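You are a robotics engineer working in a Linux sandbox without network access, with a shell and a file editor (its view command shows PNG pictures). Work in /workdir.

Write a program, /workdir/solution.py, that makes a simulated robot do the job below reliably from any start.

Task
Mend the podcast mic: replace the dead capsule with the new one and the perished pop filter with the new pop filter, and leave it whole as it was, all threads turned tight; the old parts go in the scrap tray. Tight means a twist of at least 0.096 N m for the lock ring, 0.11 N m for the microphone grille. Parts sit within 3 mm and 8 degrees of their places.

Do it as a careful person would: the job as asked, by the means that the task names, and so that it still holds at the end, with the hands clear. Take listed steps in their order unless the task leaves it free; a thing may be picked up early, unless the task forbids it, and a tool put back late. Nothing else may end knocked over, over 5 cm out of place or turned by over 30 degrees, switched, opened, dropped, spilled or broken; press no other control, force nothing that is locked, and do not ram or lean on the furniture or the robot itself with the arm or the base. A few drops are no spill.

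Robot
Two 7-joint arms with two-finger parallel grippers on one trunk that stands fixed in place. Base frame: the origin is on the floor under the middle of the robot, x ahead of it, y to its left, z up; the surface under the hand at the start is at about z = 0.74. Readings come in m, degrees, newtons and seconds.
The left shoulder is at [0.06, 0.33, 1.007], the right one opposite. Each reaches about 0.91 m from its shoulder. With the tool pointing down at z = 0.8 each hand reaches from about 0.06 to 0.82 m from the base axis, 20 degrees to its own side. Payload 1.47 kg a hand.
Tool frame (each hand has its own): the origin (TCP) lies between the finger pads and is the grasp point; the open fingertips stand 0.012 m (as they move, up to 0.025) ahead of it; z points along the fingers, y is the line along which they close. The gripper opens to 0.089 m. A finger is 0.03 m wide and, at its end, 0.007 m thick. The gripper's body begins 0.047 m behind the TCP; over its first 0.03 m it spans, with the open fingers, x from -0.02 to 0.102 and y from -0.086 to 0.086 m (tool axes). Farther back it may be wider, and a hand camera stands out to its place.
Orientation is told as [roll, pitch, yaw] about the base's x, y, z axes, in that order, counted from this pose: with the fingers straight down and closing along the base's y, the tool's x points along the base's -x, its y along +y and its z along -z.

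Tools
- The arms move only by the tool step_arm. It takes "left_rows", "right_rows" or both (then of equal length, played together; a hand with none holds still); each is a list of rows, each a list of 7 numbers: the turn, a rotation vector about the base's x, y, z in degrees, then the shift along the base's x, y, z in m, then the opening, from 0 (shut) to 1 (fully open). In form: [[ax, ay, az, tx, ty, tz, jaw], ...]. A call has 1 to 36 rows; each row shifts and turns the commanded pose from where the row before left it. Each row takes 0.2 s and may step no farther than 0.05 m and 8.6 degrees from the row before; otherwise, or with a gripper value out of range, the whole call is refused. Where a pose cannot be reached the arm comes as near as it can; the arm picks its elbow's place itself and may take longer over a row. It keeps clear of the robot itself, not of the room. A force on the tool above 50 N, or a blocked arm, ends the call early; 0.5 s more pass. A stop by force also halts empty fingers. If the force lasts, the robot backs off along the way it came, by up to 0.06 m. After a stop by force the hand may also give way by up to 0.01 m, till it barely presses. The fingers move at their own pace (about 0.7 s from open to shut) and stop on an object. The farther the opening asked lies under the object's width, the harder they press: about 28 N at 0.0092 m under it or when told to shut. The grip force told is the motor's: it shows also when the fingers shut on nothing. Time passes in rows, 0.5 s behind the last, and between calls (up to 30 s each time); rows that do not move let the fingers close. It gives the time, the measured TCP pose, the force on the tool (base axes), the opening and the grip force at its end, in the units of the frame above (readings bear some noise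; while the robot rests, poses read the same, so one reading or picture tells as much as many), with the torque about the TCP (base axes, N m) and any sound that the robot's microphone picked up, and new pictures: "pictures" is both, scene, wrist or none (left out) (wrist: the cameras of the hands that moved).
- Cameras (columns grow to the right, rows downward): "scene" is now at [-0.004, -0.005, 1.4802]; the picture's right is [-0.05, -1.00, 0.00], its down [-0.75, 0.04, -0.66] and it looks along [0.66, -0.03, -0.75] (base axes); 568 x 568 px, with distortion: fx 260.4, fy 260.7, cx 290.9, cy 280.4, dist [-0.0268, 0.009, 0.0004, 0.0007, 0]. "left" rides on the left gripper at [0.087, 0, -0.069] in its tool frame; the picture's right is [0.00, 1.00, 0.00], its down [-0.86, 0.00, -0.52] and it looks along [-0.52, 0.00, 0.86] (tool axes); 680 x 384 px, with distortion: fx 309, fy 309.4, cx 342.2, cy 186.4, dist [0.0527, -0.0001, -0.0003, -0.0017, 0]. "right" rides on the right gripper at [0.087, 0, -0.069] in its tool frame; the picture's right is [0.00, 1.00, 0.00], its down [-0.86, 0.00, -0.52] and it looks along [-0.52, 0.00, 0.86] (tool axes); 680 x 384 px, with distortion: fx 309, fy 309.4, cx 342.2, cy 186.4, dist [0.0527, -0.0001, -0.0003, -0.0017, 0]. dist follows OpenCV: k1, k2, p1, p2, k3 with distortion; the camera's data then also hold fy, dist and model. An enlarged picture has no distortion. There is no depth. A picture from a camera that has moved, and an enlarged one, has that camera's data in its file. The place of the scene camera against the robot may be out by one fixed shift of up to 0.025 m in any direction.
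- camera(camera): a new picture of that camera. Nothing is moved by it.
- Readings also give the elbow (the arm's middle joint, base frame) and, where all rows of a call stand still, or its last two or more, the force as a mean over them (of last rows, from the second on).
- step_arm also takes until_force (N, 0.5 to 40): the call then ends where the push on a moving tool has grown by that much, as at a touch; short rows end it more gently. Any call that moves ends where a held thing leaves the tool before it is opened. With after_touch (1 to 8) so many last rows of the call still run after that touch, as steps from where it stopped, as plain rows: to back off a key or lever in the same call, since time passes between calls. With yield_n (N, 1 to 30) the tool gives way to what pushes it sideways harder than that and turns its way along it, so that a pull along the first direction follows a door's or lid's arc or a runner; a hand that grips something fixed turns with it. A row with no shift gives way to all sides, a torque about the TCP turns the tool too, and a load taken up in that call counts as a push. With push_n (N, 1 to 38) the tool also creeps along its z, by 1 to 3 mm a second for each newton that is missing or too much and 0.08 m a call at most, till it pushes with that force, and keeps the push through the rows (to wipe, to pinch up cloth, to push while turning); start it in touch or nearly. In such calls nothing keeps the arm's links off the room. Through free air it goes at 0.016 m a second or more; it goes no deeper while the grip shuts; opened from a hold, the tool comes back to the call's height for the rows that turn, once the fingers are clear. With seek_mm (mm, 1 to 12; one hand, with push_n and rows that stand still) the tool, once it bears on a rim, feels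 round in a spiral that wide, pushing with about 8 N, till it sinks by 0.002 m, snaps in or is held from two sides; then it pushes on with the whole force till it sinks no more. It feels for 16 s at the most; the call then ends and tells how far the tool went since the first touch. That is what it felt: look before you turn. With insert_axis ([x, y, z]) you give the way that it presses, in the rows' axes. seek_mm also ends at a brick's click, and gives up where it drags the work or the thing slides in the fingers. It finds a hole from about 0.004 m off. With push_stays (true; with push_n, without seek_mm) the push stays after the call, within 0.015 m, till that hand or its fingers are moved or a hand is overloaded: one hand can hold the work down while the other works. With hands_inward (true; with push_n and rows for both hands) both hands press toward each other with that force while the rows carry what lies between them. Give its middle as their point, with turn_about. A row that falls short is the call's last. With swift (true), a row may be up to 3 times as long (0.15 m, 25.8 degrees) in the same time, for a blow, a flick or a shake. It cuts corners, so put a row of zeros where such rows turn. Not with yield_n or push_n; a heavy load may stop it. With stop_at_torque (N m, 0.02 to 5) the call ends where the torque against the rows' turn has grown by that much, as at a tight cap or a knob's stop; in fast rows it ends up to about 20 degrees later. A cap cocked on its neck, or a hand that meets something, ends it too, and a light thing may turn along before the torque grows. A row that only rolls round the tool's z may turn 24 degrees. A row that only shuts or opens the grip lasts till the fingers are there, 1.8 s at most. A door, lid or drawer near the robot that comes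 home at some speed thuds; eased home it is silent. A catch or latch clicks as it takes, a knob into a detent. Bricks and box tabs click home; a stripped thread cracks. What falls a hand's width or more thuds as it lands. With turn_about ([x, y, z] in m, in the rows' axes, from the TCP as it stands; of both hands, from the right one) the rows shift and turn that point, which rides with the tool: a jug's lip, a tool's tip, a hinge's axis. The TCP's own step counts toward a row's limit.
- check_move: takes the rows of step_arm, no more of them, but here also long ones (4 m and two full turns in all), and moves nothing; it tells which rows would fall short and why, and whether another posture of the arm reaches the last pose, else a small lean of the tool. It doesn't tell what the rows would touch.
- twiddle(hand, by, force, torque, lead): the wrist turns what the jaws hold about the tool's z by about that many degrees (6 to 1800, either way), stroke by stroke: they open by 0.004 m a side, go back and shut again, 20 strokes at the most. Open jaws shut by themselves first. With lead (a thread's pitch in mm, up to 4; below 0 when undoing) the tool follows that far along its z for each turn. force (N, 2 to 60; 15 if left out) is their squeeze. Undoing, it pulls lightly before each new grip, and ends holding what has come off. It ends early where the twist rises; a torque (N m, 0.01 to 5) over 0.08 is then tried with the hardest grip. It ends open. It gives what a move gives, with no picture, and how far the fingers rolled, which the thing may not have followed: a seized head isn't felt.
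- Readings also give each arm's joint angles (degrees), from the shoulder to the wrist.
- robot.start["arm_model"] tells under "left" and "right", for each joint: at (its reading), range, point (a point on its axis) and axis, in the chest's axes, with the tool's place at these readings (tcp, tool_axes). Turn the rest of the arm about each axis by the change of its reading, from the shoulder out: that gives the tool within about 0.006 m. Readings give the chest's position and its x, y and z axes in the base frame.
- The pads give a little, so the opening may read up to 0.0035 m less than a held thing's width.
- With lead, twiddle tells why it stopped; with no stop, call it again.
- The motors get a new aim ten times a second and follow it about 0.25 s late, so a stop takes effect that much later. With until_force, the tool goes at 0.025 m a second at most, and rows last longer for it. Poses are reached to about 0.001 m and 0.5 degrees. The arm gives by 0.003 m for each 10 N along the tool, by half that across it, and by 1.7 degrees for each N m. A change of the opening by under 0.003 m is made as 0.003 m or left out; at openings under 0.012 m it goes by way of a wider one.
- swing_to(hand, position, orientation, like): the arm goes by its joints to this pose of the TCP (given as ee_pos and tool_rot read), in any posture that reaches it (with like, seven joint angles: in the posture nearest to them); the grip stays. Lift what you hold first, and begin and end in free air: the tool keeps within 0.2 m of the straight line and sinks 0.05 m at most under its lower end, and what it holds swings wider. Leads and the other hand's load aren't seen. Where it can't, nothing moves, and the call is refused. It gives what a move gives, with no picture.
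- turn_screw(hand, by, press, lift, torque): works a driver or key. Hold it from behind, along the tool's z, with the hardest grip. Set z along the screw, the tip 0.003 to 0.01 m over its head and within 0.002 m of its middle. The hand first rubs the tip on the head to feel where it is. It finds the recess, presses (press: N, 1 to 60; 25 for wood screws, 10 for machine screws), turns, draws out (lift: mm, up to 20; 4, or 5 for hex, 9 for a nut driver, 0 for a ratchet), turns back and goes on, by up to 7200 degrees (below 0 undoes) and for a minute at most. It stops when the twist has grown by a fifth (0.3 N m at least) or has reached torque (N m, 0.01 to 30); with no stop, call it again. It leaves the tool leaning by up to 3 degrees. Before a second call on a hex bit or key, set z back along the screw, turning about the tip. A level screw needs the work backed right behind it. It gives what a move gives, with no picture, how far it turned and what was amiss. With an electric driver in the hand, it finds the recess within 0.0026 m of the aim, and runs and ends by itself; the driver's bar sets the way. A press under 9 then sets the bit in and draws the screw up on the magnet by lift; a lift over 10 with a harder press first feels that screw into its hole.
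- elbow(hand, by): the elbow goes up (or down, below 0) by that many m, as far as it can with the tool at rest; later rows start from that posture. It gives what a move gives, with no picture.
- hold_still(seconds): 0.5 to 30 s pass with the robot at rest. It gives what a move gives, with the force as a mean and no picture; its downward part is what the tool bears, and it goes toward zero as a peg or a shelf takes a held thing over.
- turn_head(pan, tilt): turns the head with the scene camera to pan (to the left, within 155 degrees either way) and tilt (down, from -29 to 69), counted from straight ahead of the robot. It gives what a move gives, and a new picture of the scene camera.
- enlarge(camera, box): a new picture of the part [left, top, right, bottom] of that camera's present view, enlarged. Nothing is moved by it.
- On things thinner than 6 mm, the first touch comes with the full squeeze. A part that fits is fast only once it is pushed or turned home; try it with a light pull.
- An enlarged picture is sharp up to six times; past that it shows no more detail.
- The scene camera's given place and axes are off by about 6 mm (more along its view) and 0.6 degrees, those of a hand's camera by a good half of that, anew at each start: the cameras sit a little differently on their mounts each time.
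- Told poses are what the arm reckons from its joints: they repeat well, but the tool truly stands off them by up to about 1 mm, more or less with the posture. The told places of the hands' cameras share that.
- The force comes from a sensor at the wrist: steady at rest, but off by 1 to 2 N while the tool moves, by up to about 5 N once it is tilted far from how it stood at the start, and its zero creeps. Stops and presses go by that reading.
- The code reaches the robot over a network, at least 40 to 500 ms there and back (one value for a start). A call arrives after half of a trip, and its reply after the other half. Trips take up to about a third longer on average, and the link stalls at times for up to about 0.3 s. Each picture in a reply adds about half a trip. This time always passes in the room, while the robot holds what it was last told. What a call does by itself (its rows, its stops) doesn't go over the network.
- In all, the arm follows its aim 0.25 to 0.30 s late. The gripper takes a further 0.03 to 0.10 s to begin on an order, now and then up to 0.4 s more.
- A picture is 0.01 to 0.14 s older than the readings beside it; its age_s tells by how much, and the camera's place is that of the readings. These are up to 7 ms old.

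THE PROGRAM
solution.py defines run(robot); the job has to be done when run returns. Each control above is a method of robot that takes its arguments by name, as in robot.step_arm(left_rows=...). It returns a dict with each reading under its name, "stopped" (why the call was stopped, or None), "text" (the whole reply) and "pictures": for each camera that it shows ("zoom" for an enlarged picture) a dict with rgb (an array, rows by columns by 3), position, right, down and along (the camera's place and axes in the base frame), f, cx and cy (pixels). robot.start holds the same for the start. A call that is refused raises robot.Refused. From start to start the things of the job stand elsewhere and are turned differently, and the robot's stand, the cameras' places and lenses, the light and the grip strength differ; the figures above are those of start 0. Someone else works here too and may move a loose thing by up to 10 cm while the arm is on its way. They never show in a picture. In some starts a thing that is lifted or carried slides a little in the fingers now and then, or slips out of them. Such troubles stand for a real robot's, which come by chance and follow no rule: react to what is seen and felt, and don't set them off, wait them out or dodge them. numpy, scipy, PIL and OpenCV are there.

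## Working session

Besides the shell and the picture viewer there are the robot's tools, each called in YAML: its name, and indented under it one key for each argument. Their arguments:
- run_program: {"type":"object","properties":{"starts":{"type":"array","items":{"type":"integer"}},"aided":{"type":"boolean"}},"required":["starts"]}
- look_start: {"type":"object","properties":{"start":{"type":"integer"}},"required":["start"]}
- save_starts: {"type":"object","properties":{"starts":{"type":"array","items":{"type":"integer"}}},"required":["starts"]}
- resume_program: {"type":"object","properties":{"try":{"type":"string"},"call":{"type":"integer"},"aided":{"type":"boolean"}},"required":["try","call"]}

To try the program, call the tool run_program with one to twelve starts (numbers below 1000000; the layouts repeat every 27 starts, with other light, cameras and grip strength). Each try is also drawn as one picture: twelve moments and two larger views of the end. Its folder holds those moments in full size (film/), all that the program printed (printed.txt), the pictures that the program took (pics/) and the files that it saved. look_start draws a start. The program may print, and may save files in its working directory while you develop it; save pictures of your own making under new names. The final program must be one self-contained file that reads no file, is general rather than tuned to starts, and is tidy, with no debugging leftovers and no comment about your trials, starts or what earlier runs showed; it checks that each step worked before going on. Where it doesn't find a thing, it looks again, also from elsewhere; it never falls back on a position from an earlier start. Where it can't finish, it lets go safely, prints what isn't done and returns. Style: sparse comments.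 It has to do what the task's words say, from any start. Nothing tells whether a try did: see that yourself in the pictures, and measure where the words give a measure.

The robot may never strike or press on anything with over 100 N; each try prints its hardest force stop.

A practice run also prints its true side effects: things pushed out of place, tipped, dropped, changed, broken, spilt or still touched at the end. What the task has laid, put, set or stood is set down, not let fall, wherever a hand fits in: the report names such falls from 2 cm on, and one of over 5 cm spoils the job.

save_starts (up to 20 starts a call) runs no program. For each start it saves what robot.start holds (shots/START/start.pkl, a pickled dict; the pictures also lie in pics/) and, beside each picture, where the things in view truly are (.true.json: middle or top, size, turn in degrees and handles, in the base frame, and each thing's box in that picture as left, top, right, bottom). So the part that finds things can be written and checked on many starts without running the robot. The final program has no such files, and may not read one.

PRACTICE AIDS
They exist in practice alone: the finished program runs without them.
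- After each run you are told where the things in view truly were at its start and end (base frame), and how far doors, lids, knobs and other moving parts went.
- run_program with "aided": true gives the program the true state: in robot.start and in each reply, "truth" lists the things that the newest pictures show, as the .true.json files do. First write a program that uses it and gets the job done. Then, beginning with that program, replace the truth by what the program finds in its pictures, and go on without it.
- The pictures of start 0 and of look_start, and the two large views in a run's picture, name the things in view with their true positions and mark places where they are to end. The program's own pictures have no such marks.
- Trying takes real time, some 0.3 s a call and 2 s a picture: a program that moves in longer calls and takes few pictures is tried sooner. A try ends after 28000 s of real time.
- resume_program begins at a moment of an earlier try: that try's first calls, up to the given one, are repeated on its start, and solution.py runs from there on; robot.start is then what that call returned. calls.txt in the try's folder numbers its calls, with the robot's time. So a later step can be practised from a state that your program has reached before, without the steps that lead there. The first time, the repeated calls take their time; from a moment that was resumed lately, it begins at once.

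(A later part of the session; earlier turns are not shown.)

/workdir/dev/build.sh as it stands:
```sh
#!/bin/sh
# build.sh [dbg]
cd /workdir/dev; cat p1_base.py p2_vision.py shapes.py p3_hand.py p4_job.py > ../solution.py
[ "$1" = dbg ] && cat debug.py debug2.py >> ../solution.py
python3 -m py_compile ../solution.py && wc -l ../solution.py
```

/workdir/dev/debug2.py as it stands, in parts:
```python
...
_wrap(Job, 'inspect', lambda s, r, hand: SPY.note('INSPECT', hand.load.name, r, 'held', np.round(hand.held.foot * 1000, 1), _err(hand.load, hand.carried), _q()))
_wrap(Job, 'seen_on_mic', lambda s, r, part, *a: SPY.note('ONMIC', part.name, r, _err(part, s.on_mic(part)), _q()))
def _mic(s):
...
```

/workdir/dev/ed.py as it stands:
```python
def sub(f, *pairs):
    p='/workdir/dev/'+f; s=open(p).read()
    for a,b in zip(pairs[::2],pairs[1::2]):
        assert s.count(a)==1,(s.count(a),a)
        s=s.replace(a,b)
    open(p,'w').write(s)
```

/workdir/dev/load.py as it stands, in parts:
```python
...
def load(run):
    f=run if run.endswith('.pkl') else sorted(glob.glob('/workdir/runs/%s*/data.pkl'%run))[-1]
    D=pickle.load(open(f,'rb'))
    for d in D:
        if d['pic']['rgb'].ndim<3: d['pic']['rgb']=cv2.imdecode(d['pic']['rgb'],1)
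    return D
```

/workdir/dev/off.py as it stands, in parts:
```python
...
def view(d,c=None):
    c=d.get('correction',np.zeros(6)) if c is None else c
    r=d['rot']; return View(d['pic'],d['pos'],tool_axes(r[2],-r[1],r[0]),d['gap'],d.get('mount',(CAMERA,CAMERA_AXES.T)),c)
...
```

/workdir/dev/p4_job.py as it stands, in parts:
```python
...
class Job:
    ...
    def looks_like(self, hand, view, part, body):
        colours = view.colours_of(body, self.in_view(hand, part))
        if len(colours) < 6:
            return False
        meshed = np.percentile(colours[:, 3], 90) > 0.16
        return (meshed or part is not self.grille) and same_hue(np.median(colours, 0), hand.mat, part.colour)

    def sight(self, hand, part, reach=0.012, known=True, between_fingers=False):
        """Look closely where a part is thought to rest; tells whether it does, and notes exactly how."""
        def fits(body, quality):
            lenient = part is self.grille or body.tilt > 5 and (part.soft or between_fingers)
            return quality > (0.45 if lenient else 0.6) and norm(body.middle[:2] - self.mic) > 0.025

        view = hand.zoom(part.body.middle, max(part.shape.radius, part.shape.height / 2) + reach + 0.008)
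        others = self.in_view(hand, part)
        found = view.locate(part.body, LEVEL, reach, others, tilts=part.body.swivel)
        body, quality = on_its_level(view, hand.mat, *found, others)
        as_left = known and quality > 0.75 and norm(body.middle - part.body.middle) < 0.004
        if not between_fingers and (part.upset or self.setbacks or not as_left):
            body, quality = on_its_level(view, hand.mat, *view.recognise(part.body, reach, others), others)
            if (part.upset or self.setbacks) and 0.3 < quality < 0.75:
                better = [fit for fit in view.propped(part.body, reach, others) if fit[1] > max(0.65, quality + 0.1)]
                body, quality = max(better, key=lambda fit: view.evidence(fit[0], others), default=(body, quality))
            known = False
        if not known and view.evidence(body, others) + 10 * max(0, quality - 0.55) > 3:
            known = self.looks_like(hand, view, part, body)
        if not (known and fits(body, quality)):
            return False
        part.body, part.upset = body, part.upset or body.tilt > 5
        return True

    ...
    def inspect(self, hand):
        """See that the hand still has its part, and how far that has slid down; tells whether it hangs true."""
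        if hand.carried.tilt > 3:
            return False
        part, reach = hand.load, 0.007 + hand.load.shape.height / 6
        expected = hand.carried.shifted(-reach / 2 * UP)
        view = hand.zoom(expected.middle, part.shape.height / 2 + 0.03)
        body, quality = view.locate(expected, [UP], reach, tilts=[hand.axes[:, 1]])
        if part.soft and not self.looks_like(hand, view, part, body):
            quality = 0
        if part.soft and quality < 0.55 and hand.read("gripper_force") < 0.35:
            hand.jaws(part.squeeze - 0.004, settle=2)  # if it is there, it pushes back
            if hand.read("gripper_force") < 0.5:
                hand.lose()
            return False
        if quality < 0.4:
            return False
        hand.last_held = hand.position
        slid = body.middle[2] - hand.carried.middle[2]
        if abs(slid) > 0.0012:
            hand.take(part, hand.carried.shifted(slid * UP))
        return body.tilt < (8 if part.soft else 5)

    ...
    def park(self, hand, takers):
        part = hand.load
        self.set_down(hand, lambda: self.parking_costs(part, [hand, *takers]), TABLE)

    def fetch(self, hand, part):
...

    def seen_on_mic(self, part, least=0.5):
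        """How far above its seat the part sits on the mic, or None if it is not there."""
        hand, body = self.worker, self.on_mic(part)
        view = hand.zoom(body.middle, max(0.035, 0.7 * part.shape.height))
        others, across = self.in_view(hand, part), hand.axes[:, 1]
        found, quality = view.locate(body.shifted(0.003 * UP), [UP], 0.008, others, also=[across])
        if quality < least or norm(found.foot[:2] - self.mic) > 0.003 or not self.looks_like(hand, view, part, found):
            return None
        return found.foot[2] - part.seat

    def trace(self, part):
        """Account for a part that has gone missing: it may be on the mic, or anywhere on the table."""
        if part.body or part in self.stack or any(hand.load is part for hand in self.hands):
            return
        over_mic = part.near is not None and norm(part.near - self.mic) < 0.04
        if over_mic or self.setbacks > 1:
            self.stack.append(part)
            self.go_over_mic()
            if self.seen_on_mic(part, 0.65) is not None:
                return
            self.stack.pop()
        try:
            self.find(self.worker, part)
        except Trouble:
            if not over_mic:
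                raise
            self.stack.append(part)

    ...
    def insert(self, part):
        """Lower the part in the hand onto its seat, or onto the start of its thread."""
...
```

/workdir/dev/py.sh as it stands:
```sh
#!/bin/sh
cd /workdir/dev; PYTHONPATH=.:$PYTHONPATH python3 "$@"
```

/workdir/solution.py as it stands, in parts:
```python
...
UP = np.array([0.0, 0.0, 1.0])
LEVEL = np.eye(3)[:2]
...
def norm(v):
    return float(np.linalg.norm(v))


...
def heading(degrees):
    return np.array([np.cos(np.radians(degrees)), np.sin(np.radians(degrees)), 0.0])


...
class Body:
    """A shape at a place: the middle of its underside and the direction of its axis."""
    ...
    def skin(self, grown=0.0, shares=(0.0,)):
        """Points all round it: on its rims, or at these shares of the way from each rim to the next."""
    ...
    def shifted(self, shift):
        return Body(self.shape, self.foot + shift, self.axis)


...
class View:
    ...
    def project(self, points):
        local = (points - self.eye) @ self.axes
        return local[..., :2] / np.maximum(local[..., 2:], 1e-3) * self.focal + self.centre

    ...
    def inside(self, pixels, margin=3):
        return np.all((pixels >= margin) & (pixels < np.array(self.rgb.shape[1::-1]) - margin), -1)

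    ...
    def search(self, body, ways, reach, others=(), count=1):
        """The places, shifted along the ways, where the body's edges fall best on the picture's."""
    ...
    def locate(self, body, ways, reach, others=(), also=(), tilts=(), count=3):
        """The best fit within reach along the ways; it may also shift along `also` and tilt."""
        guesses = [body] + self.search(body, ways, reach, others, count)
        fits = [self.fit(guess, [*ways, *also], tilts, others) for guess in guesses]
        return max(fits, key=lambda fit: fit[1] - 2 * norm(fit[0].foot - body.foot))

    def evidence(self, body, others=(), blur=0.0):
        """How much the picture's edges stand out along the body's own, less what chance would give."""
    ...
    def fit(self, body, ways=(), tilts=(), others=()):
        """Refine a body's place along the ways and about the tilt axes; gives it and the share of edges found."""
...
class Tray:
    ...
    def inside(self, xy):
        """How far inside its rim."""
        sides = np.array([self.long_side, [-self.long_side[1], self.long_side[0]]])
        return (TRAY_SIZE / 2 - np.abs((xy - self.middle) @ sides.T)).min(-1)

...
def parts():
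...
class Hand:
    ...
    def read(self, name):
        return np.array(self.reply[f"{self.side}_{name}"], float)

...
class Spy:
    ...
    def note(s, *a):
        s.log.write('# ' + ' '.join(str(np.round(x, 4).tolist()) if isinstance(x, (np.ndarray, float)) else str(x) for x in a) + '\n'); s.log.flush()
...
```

```bash
cd /workdir/dev; cat > /tmp/e.py <<'EOF'
from ed import sub
sub('p4_job.py', '''        part, reach = hand.load, 0.007 + hand.load.shape.height / 6
''', '''        part = hand.load
        reach = 0.007 + part.shape.height / (6 if part.soft else 3)
''', '''if part.soft and quality < 0.55 and hand''', '''if part.soft and quality < 0.75 and hand''',
'''        if not known and view.evidence(body, others) + 10 * max(0, quality - 0.55) > 3:
            known = self.looks_like(hand, view, part, body)
''', '''        if not known and view.evidence(body, others) + 10 * max(0, quality - 0.55) > 3:
            known = view.inside(view.project(body.skin())).mean() > 0.7 and self.looks_like(hand, view, part, body)
''', '''    def seen_on_mic(self, part, least=0.5):
''', '''    def seen_on_mic(self, part, askew=False):
''', '''        found, quality = view.locate(body.shifted(0.003 * UP), [UP], 0.008, others, also=[across])
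        if quality < least or norm(found.foot[:2] - self.mic) > 0.003 or not self.looks_like(hand, view, part, found):
            return None
        return found.foot[2] - part.seat
''', '''        if askew:
            found, _ = view.locate(body.shifted(0.007 * UP), [UP], 0.012, others, also=LEVEL, tilts=LEVEL)
            found, quality = view.fit(found, np.eye(3), LEVEL, others)
        else:
            found, quality = view.locate(body.shifted(0.003 * UP), [UP], 0.008, others, also=[across])
        least, aside = (0.72, 0.005) if askew else (0.5, 0.003)
        if quality < least or norm(found.foot[:2] - self.mic) > aside or not self.looks_like(hand, view, part, found):
            return None
        return found.foot[2] - part.seat
''', '''self.seen_on_mic(part, 0.65) is not None''', '''self.seen_on_mic(part, askew=True) is not None''')
sub('debug2.py', "lambda s, r, part, *a: SPY.note('ONMIC'", "lambda s, r, part, *a, **k: SPY.note('ONMIC'")
EOF
./py.sh /tmp/e.py && ./build.sh && awk 'length>120' ../solution.py; cat > /tmp/sh.py <<'EOF'
import sys; sys.path.insert(0,'/workdir/dev')
from off import *
import re
P={p.name:p for p in parts()}
R=[]
for run in ['074_start17','073_start17','072_start17','072_start26','069_start23','063_start17','063_start18','063_start19','065_start1','065_start6','067_start19']:
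    D=load(run); L=open(glob.glob('/workdir/runs/%s*/log.txt'%run)[0]).read().split('\n')
    for k,l in enumerate(L[:-1]):
        m=re.search(r'pic(\d+) @zoom<sight',l); n=re.search(r'SIGHT (.*?) True (\w+) (-?\d+) (\[.*?\]).*REC',L[k+1])
        if m and n:
            d=D[int(m.group(1))]; v=view(d); s=P[n.group(1)].shape; mid=np.array(eval(n.group(4)))
            ax={'upright':UP,'flipped':-UP,'lying':heading(int(n.group(3)))}[n.group(2)]
            b=Body(s,mid-ax*s.height/2,ax); R.append((round(v.inside(v.project(b.skin())).mean(),2),run,m.group(1),n.group(1),n.group(2)))
print(len(R)); print(*sorted(R)[:10],sep='\n')
EOF
./py.sh /tmp/sh.py
```

```text
1565 ../solution.py
80
(np.float64(0.15), '072_start26', '113', 'perished pop filter', 'lying')
(np.float64(0.29), '074_start17', '15', 'lock ring', 'lying')
(np.float64(1.0), '065_start1', '103', 'new pop filter', 'upright')
(np.float64(1.0), '065_start1', '104', 'new pop filter', 'upright')
(np.float64(1.0), '065_start1', '41', 'resonator cap', 'lying')
(np.float64(1.0), '065_start1', '54', 'damping ring', 'upright')
(np.float64(1.0), '065_start1', '69', 'damping ring', 'upright')
(np.float64(1.0), '065_start1', '72', 'damping ring', 'upright')
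(np.float64(1.0), '065_start1', '73', 'damping ring', 'upright')
(np.float64(1.0), '065_start1', '85', 'resonator cap', 'upright')
```

```bash
cd /workdir/dev; cp ../solution.py final_c.py; grep -c SPY ../solution.py; python3 -m py_compile ../solution.py
```

```text
0
```

run_program:
  starts: [53,44,50]

```text
start 53: the program ran to its end; ended at 770 s after 405 calls; force stops 0; side effects: none; picture: runs/075_start53/film.png
truly, at the start (base frame, m): podcast mic middle [0.681, 0.027, 0.795], turned -57.0 degrees; new capsule middle [0.786, -0.259, 0.765], turned 118.0 degrees; new pop filter middle [0.726, -0.273, 0.755], turned -98.0 degrees; foam windshield middle [0.681, 0.027, 0.875], turned -57.0 degrees; microphone grille middle [0.681, 0.027, 0.86], turned -57.0 degrees; scrap top [0.801, 0.285, 0.744], turned -81.0 degrees
truly, at the end (base frame, m): podcast mic middle [0.681, 0.027, 0.795], turned -57.0 degrees; damping ring middle [0.682, 0.028, 0.857], turned -56.0 degrees; foam windshield middle [0.682, 0.027, 0.875], turned -62.0 degrees; microphone grille middle [0.681, 0.027, 0.86], turned 135.0 degrees; dead capsule middle [0.771, 0.263, 0.763], turned -26.0 degrees; perished pop filter middle [0.768, 0.306, 0.753], turned -42.0 degrees; scrap top [0.801, 0.285, 0.744], turned -81.0 degrees
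The mic is mended.

start 44: the program ran to its end; ended at 670 s after 396 calls; force stops 0; side effects: none; picture: runs/075_start44/film.png
truly, at the start (base frame, m): podcast mic middle [0.675, -0.074, 0.795], turned -47.0 degrees; new capsule middle [0.589, -0.396, 0.765], turned 101.0 degrees; new pop filter middle [0.592, -0.305, 0.755], turned 11.0 degrees; foam windshield middle [0.675, -0.074, 0.875], turned -47.0 degrees; microphone grille middle [0.675, -0.074, 0.86], turned -47.0 degrees; scrap top [0.718, 0.164, 0.744], turned -105.0 degrees; spares board middle [0.646, -0.376, 0.745], turned -87.0 degrees; scrap tray middle [0.718, 0.164, 0.752], turned -105.0 degrees
truly, at the end (base frame, m): podcast mic middle [0.675, -0.074, 0.795], turned -47.0 degrees; foam windshield middle [0.675, -0.073, 0.875], turned -46.0 degrees; microphone grille middle [0.675, -0.074, 0.86], turned 89.0 degrees; dead capsule middle [0.72, 0.192, 0.763], turned -17.0 degrees; perished pop filter middle [0.711, 0.14, 0.753], turned 27.0 degrees; scrap top [0.718, 0.164, 0.744], turned -105.0 degrees; spares board middle [0.646, -0.376, 0.745], turned -87.0 degrees; red tour t-shirt middle [0.65, 0.601, 0.781], its own corners (two of the hem, then the upper outer ends) [[0.514, 0.645, 0.742], [0.65, 0.619, 0.741], [0.564, 0.524, 0.743], [0.58, 0.68, 0.741]], the middle of its top edge [0.789, 0.592, 0.749], 13% lying open
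The mic is mended.

start 50: the program ran to its end; ended at 898 s after 420 calls; force stops 0; side effects: none; picture: runs/075_start50/film.png
truly, at the start (base frame, m): podcast mic middle [0.652, 0.078, 0.795], turned -46.0 degrees; new capsule middle [0.636, -0.26, 0.765], turned 6.0 degrees; new pop filter middle [0.72, -0.149, 0.755], turned -121.0 degrees; foam windshield middle [0.652, 0.078, 0.875], turned -46.0 degrees; microphone grille middle [0.652, 0.078, 0.86], turned -46.0 degrees; scrap top [0.659, 0.362, 0.744], turned -104.0 degrees; spares board middle [0.683, -0.211, 0.745], turned -94.0 degrees; scrap tray middle [0.659, 0.362, 0.752], turned -104.0 degrees
truly, at the end (base frame, m): podcast mic middle [0.651, 0.078, 0.795], turned -47.0 degrees; damping ring middle [0.651, 0.078, 0.857], turned -38.0 degrees; foam windshield middle [0.65, 0.078, 0.875], turned -62.0 degrees; microphone grille middle [0.651, 0.078, 0.86], turned 146.0 degrees; dead capsule middle [0.655, 0.342, 0.763], turned 27.0 degrees; perished pop filter middle [0.666, 0.388, 0.753], turned 0.0 degrees; scrap top [0.659, 0.362, 0.744], turned -104.0 degrees; scrap tray middle [0.659, 0.362, 0.752], turned -104.0 degrees; spares board middle [0.683, -0.211, 0.745], turned -94.0 degrees
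Trouble: the perished pop filter slipped out of the fingers
The mic is mended.
```

```bash
cd /workdir; cmp solution.py dev/final_c.py && echo same; cat runs/075_start50/printed.txt; awk '{print $1,$2,$4}' runs/075_start50/calls.txt | sed -n 78,150p | tr '\n' ';'; ls runs/075_start50/pics | grep png | sed -n 28,70p | tr '\n' ' '
```

```text
same
Trouble: the perished pop filter slipped out of the fingers
The mic is mended.
78 163.0 enlarge;79 166.8 step_arm;80 169.1 step_arm;81 169.7 enlarge;82 172.7 step_arm;83 174.7 step_arm;84 176.6 step_arm;85 178.4 step_arm;86 180.5 step_arm;87 182.4 step_arm;88 184.2 step_arm;89 185.8 step_arm;90 186.3 enlarge;91 188.2 step_arm;92 189.6 step_arm;93 191.1 step_arm;94 192.6 step_arm;95 193.1 enlarge;96 193.9 enlarge;97 196.0 step_arm;98 196.4 enlarge;99 199.4 step_arm;100 201.6 step_arm;101 203.5 step_arm;102 205.7 step_arm;103 207.5 step_arm;104 208.8 step_arm;105 209.5 enlarge;106 213.3 step_arm;107 213.8 camera;108 214.7 enlarge;109 217.1 step_arm;110 221.3 step_arm;111 222.8 step_arm;112 224.5 step_arm;113 224.9 enlarge;114 228.9 step_arm;115 232.1 step_arm;116 232.6 enlarge;117 235.6 step_arm;118 237.8 step_arm;119 239.3 step_arm;120 240.7 step_arm;121 241.2 enlarge;122 244.3 step_arm;123 244.7 camera;124 245.6 enlarge;125 247.8 step_arm;126 252.3 step_arm;127 253.7 step_arm;128 255.5 step_arm;129 256.1 enlarge;130 258.4 step_arm;131 260.8 step_arm;132 261.3 enlarge;133 265.2 step_arm;134 266.6 step_arm;135 267.8 step_arm;136 269.8 step_arm;137 273.6 step_arm;138 275.0 step_arm;139 278.7 step_arm;140 280.6 step_arm;141 284.5 step_arm;142 285.9 step_arm;143 289.8 step_arm;144 291.8 step_arm;145 295.7 step_arm;146 297.1 step_arm;147 300.8 step_arm;148 302.8 step_arm;149 306.7 step_arm;150 308.3 step_arm;099_zoom.png 103_zoom.png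 113_zoom.png 119_zoom.png 120_zoom.png 122_zoom.png 130_zoom.png 133_left.png 134_zoom.png 139_zoom.png 143_zoom.png 149_zoom.png 151_left.png 152_zoom.png 158_zoom.png 161_zoom.png 186_zoom.png 189_left.png 190_zoom.png 196_zoom.png 199_zoom.png 204_zoom.png 207_left.png 208_zoom.png 213_zoom.png 216_zoom.png 222_zoom.png 224_left.png 225_zoom.png 231_zoom.png 236_zoom.png 239_zoom.png 243_zoom.png 246_right.png 247_zoom.png 252_zoom.png 259_zoom.png 261_zoom.png 264_zoom.png 268_zoom.png 269_zoom.png 274_zoom.png 278_zoom.png 
```

View /workdir/runs/075_start53/film.png

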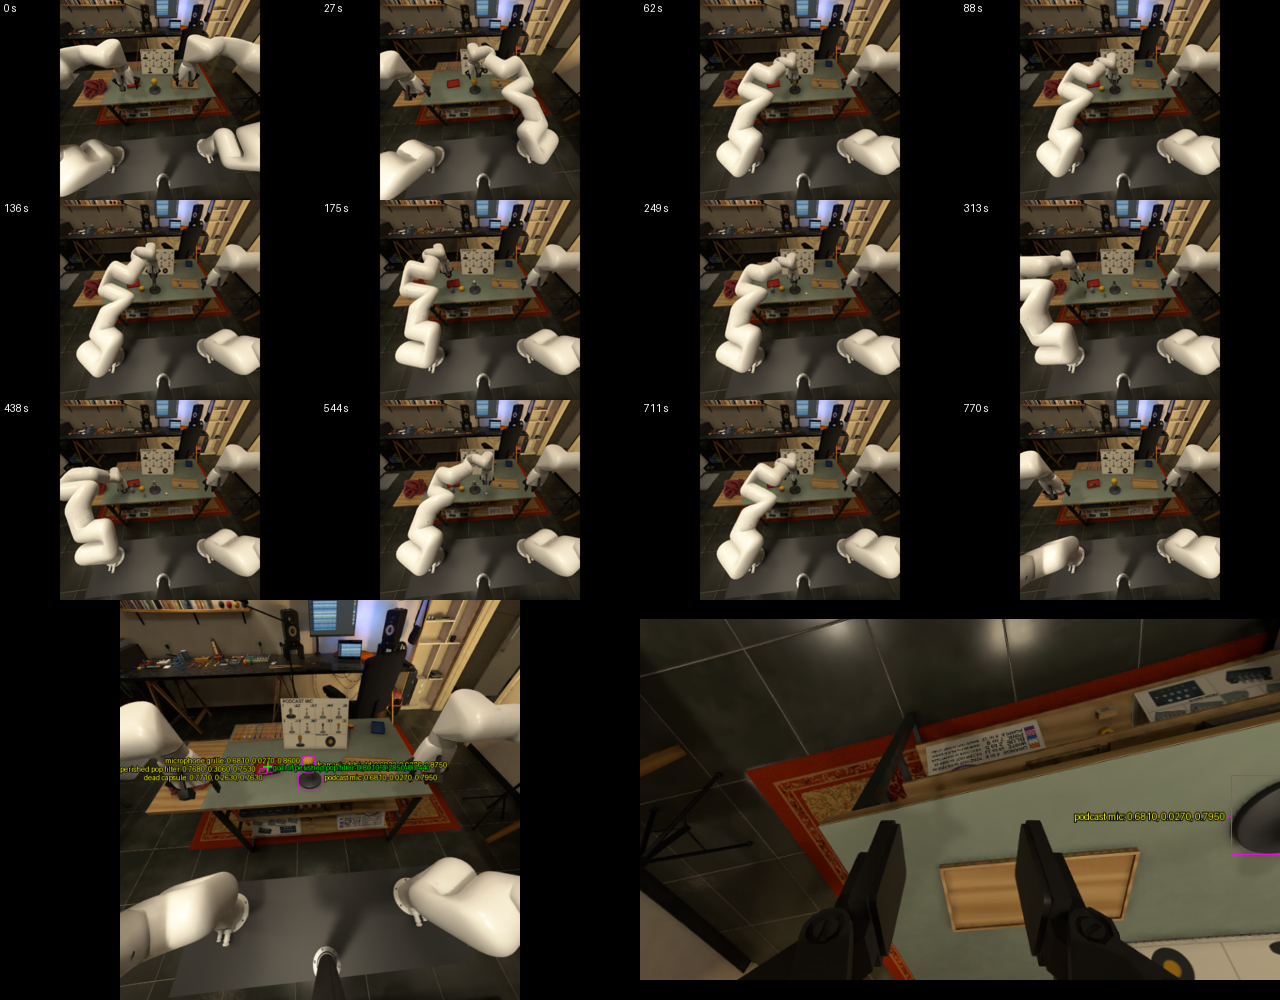

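run_program:
  starts: [39,35,42,32]

```text
start 39: the program ran to its end; ended at 451 s after 202 calls; force stops 0; side effects: none; picture: runs/076_start39/film.png
truly, at the start (base frame, m): podcast mic middle [0.48, -0.022, 0.795], turned -39.0 degrees; new capsule middle [0.582, -0.273, 0.765], turned -163.0 degrees; new pop filter middle [0.612, -0.206, 0.755], turned -3.0 degrees; foam windshield middle [0.48, -0.022, 0.875], turned -39.0 degrees; microphone grille middle [0.48, -0.022, 0.86], turned -39.0 degrees; scrap top [0.557, 0.282, 0.744], turned -71.0 degrees; scrap tray middle [0.557, 0.282, 0.752], turned -71.0 degrees; spares board middle [0.577, -0.301, 0.745], turned -85.0 degrees
truly, at the end (base frame, m): podcast mic middle [0.48, -0.022, 0.795], turned -39.0 degrees; new capsule middle [0.582, -0.273, 0.765], turned -163.0 degrees; damping ring middle [0.48, -0.023, 0.857], turned -49.0 degrees; resonator cap middle [0.476, 0.163, 0.745], turned -55.0 degrees; new pop filter middle [0.612, -0.206, 0.755], turned -3.0 degrees; foam windshield middle [0.549, 0.105, 0.768], turned -43.0 degrees; lock ring middle [0.48, -0.022, 0.858], turned 96.0 degrees; microphone grille middle [0.615, 0.022, 0.773], turned 83.0 degrees; dead capsule middle [0.48, -0.022, 0.855], turned -40.0 degrees; perished pop filter middle [0.612, -0.071, 0.749], turned -41.0 degrees; scrap top [0.557, 0.282, 0.744], turned -71.0 degrees; scrap tray middle [0.557, 0.282, 0.752], turned -71.0 degrees; spares board middle [0.577, -0.301, 0.745], turned -85.0 degrees; red tour t-shirt middle [0.55, 0.701, 0.781], its own corners (two of the hem, then the upper outer ends) [[0.414, 0.745, 0.742], [0.55, 0.719, 0.741], [0.464, 0.624, 0.743], [0.48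, 0.779, 0.741]], the middle of its top edge [0.689, 0.692, 0.749], 13% lying open
Trouble: the lock ring slipped out of the fingers
Trouble: the fingers did not get hold of the damping ring
Trouble: the fingers did not get hold of the damping ring
Trouble: the fingers did not get hold of the damping ring
Trouble: the fingers did not get hold of the damping ring
Trouble: the fingers did not get hold of the damping ring
Trouble: the fingers did not get hold of the damping ring
Trouble: the fingers did not get hold of the damping ring
Trouble: the fingers did not get hold of the damping ring
Not done: take off the damping ring; take off the dead capsule; fit the new capsule; fit the damping ring; fit the lock ring; fit the resonator cap; fit the new pop filter; fit the grille; fit the foam windshield; scrap the dead capsule; scrap the perished pop filter

start 35: the program ran to its end; ended at 825 s after 421 calls; force stops 0; side effects: none; picture: runs/076_start35/film.png
truly, at the start (base frame, m): podcast mic middle [0.652, -0.097, 0.795], turned -49.0 degrees; new capsule middle [0.708, -0.337, 0.765], turned -143.0 degrees; new pop filter middle [0.643, -0.436, 0.755], turned 148.0 degrees; foam windshield middle [0.652, -0.097, 0.875], turned -49.0 degrees; microphone grille middle [0.652, -0.097, 0.86], turned -49.0 degrees; scrap top [0.697, 0.13, 0.744], turned -67.0 degrees; spares board middle [0.679, -0.398, 0.745], turned -83.0 degrees; scrap tray middle [0.697, 0.13, 0.752], turned -67.0 degrees
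truly, at the end (base frame, m): podcast mic middle [0.653, -0.097, 0.795], turned -49.0 degrees; foam windshield middle [0.653, -0.097, 0.875], turned -70.0 degrees; microphone grille middle [0.653, -0.097, 0.86], turned 84.0 degrees; dead capsule middle [0.692, 0.141, 0.763], turned -37.0 degrees; perished pop filter middle [0.708, 0.102, 0.753], turned 61.0 degrees; scrap top [0.697, 0.13, 0.744], turned -67.0 degrees; spares board middle [0.679, -0.398, 0.745], turned -83.0 degrees; red tour t-shirt middle [0.7, 0.601, 0.781], its own corners (two of the hem, then the upper outer ends) [[0.564, 0.645, 0.742], [0.7, 0.619, 0.741], [0.614, 0.524, 0.743], [0.63, 0.68, 0.741]], the middle of its top edge [0.839, 0.592, 0.749], 13% lying open
Trouble: the fingers are not round the damping ring
The mic is mended.

start 42: the program ran to its end; ended at 749 s after 418 calls; force stops 0; side effects: none; picture: runs/076_start42/film.png
truly, at the start (base frame, m): podcast mic middle [0.643, 0.018, 0.795], turned -50.0 degrees; new capsule middle [0.796, -0.171, 0.759], turned -102.0 degrees; new pop filter middle [0.743, -0.204, 0.755], turned 94.0 degrees; foam windshield middle [0.643, 0.018, 0.875], turned -50.0 degrees; microphone grille middle [0.643, 0.018, 0.86], turned -50.0 degrees; scrap top [0.744, 0.24, 0.744], turned -71.0 degrees; spares board middle [0.7, -0.295, 0.745], turned -90.0 degrees
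truly, at the end (base frame, m): podcast mic middle [0.643, 0.018, 0.795], turned -50.0 degrees; damping ring middle [0.644, 0.018, 0.857], turned -47.0 degrees; foam windshield middle [0.643, 0.019, 0.875], turned -43.0 degrees; lock ring middle [0.643, 0.018, 0.855], turned 145.0 degrees; microphone grille middle [0.643, 0.018, 0.86], turned 146.0 degrees; dead capsule middle [0.756, 0.212, 0.763], turned 59.0 degrees; perished pop filter middle [0.738, 0.261, 0.753], turned 41.0 degrees; scrap top [0.744, 0.24, 0.744], turned -71.0 degrees; spares board middle [0.7, -0.295, 0.745], turned -90.0 degrees
The mic is mended.

start 32: the program ran to its end; ended at 733 s after 405 calls; force stops 0; side effects: none; picture: runs/076_start32/film.png
truly, at the start (base frame, m): podcast mic middle [0.494, 0.044, 0.795], turned -131.0 degrees; new capsule middle [0.498, -0.336, 0.765], turned -141.0 degrees; new pop filter middle [0.562, -0.25, 0.755], turned 170.0 degrees; foam windshield middle [0.494, 0.044, 0.875], turned -131.0 degrees; microphone grille middle [0.494, 0.044, 0.86], turned -131.0 degrees; scrap top [0.521, 0.276, 0.744], turned -52.0 degrees; scrap tray middle [0.521, 0.276, 0.752], turned -52.0 degrees
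truly, at the end (base frame, m): podcast mic middle [0.494, 0.044, 0.795], turned -131.0 degrees; foam windshield middle [0.493, 0.044, 0.875], turned -129.0 degrees; microphone grille middle [0.494, 0.044, 0.86], turned 8.0 degrees; dead capsule middle [0.51, 0.294, 0.763], turned -109.0 degrees; perished pop filter middle [0.536, 0.258, 0.753], turned -48.0 degrees; scrap top [0.521, 0.276, 0.744], turned -52.0 degrees; scrap tray middle [0.521, 0.276, 0.752], turned -52.0 degrees; spares board middle [0.545, -0.311, 0.745], turned -101.0 degrees; red tour t-shirt middle [0.55, 0.701, 0.781], its own corners (two of the hem, then the upper outer ends) [[0.414, 0.745, 0.742], [0.55, 0.719, 0.741], [0.464, 0.624, 0.743], [0.48, 0.78, 0.741]], the middle of its top edge [0.689, 0.692, 0.749], 13% lying open
The mic is mended.
```

```bash
cd /workdir; awk '{print $1,$2,$4}' runs/076_start39/calls.txt | sed -n 118,175p | tr '\n' ';'; echo; ls runs/076_start39/pics | grep png | sed -n 36,70p | tr '\n' ' '
```

```text
118 196.2 step_arm;119 199.5 step_arm;120 200.7 step_arm;121 204.2 step_arm;122 205.3 step_arm;123 208.6 step_arm;124 209.7 step_arm;125 213.2 step_arm;126 214.3 step_arm;127 217.8 step_arm;128 218.9 step_arm;129 222.4 step_arm;130 223.6 step_arm;131 226.9 step_arm;132 227.9 step_arm;133 231.4 step_arm;134 232.7 step_arm;135 234.4 step_arm;136 235.7 step_arm;137 236.8 step_arm;138 237.9 step_arm;139 239.0 step_arm;140 239.2 enlarge;141 239.5 enlarge;142 241.6 step_arm;143 241.8 camera;144 242.3 enlarge;145 257.8 enlarge;146 279.6 enlarge;147 296.3 enlarge;148 318.5 step_arm;149 318.7 camera;150 319.2 enlarge;151 339.9 enlarge;152 361.2 enlarge;153 378.7 enlarge;154 384.0 step_arm;155 384.2 enlarge;156 387.4 step_arm;157 388.6 step_arm;158 389.8 step_arm;159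 391.2 step_arm;160 392.4 step_arm;161 392.5 enlarge;162 395.6 step_arm;163 396.7 step_arm;164 397.8 step_arm;165 399.3 step_arm;166 400.4 step_arm;167 400.6 enlarge;168 403.7 step_arm;169 404.8 step_arm;170 405.9 step_arm;171 407.4 step_arm;172 408.5 step_arm;173 408.7 enlarge;174 411.8 step_arm;175 412.9 step_arm;
128_zoom.png 130_right.png 131_zoom.png 137_zoom.png 140_zoom.png 168_zoom.png 169_zoom.png 171_right.png 172_zoom.png 173_zoom.png 175_zoom.png 177_zoom.png 181_right.png 182_zoom.png 183_zoom.png 185_zoom.png 187_zoom.png 190_zoom.png 196_zoom.png 202_zoom.png 209_zoom.png 215_zoom.png 221_zoom.png 228_zoom.png 234_zoom.png 
```

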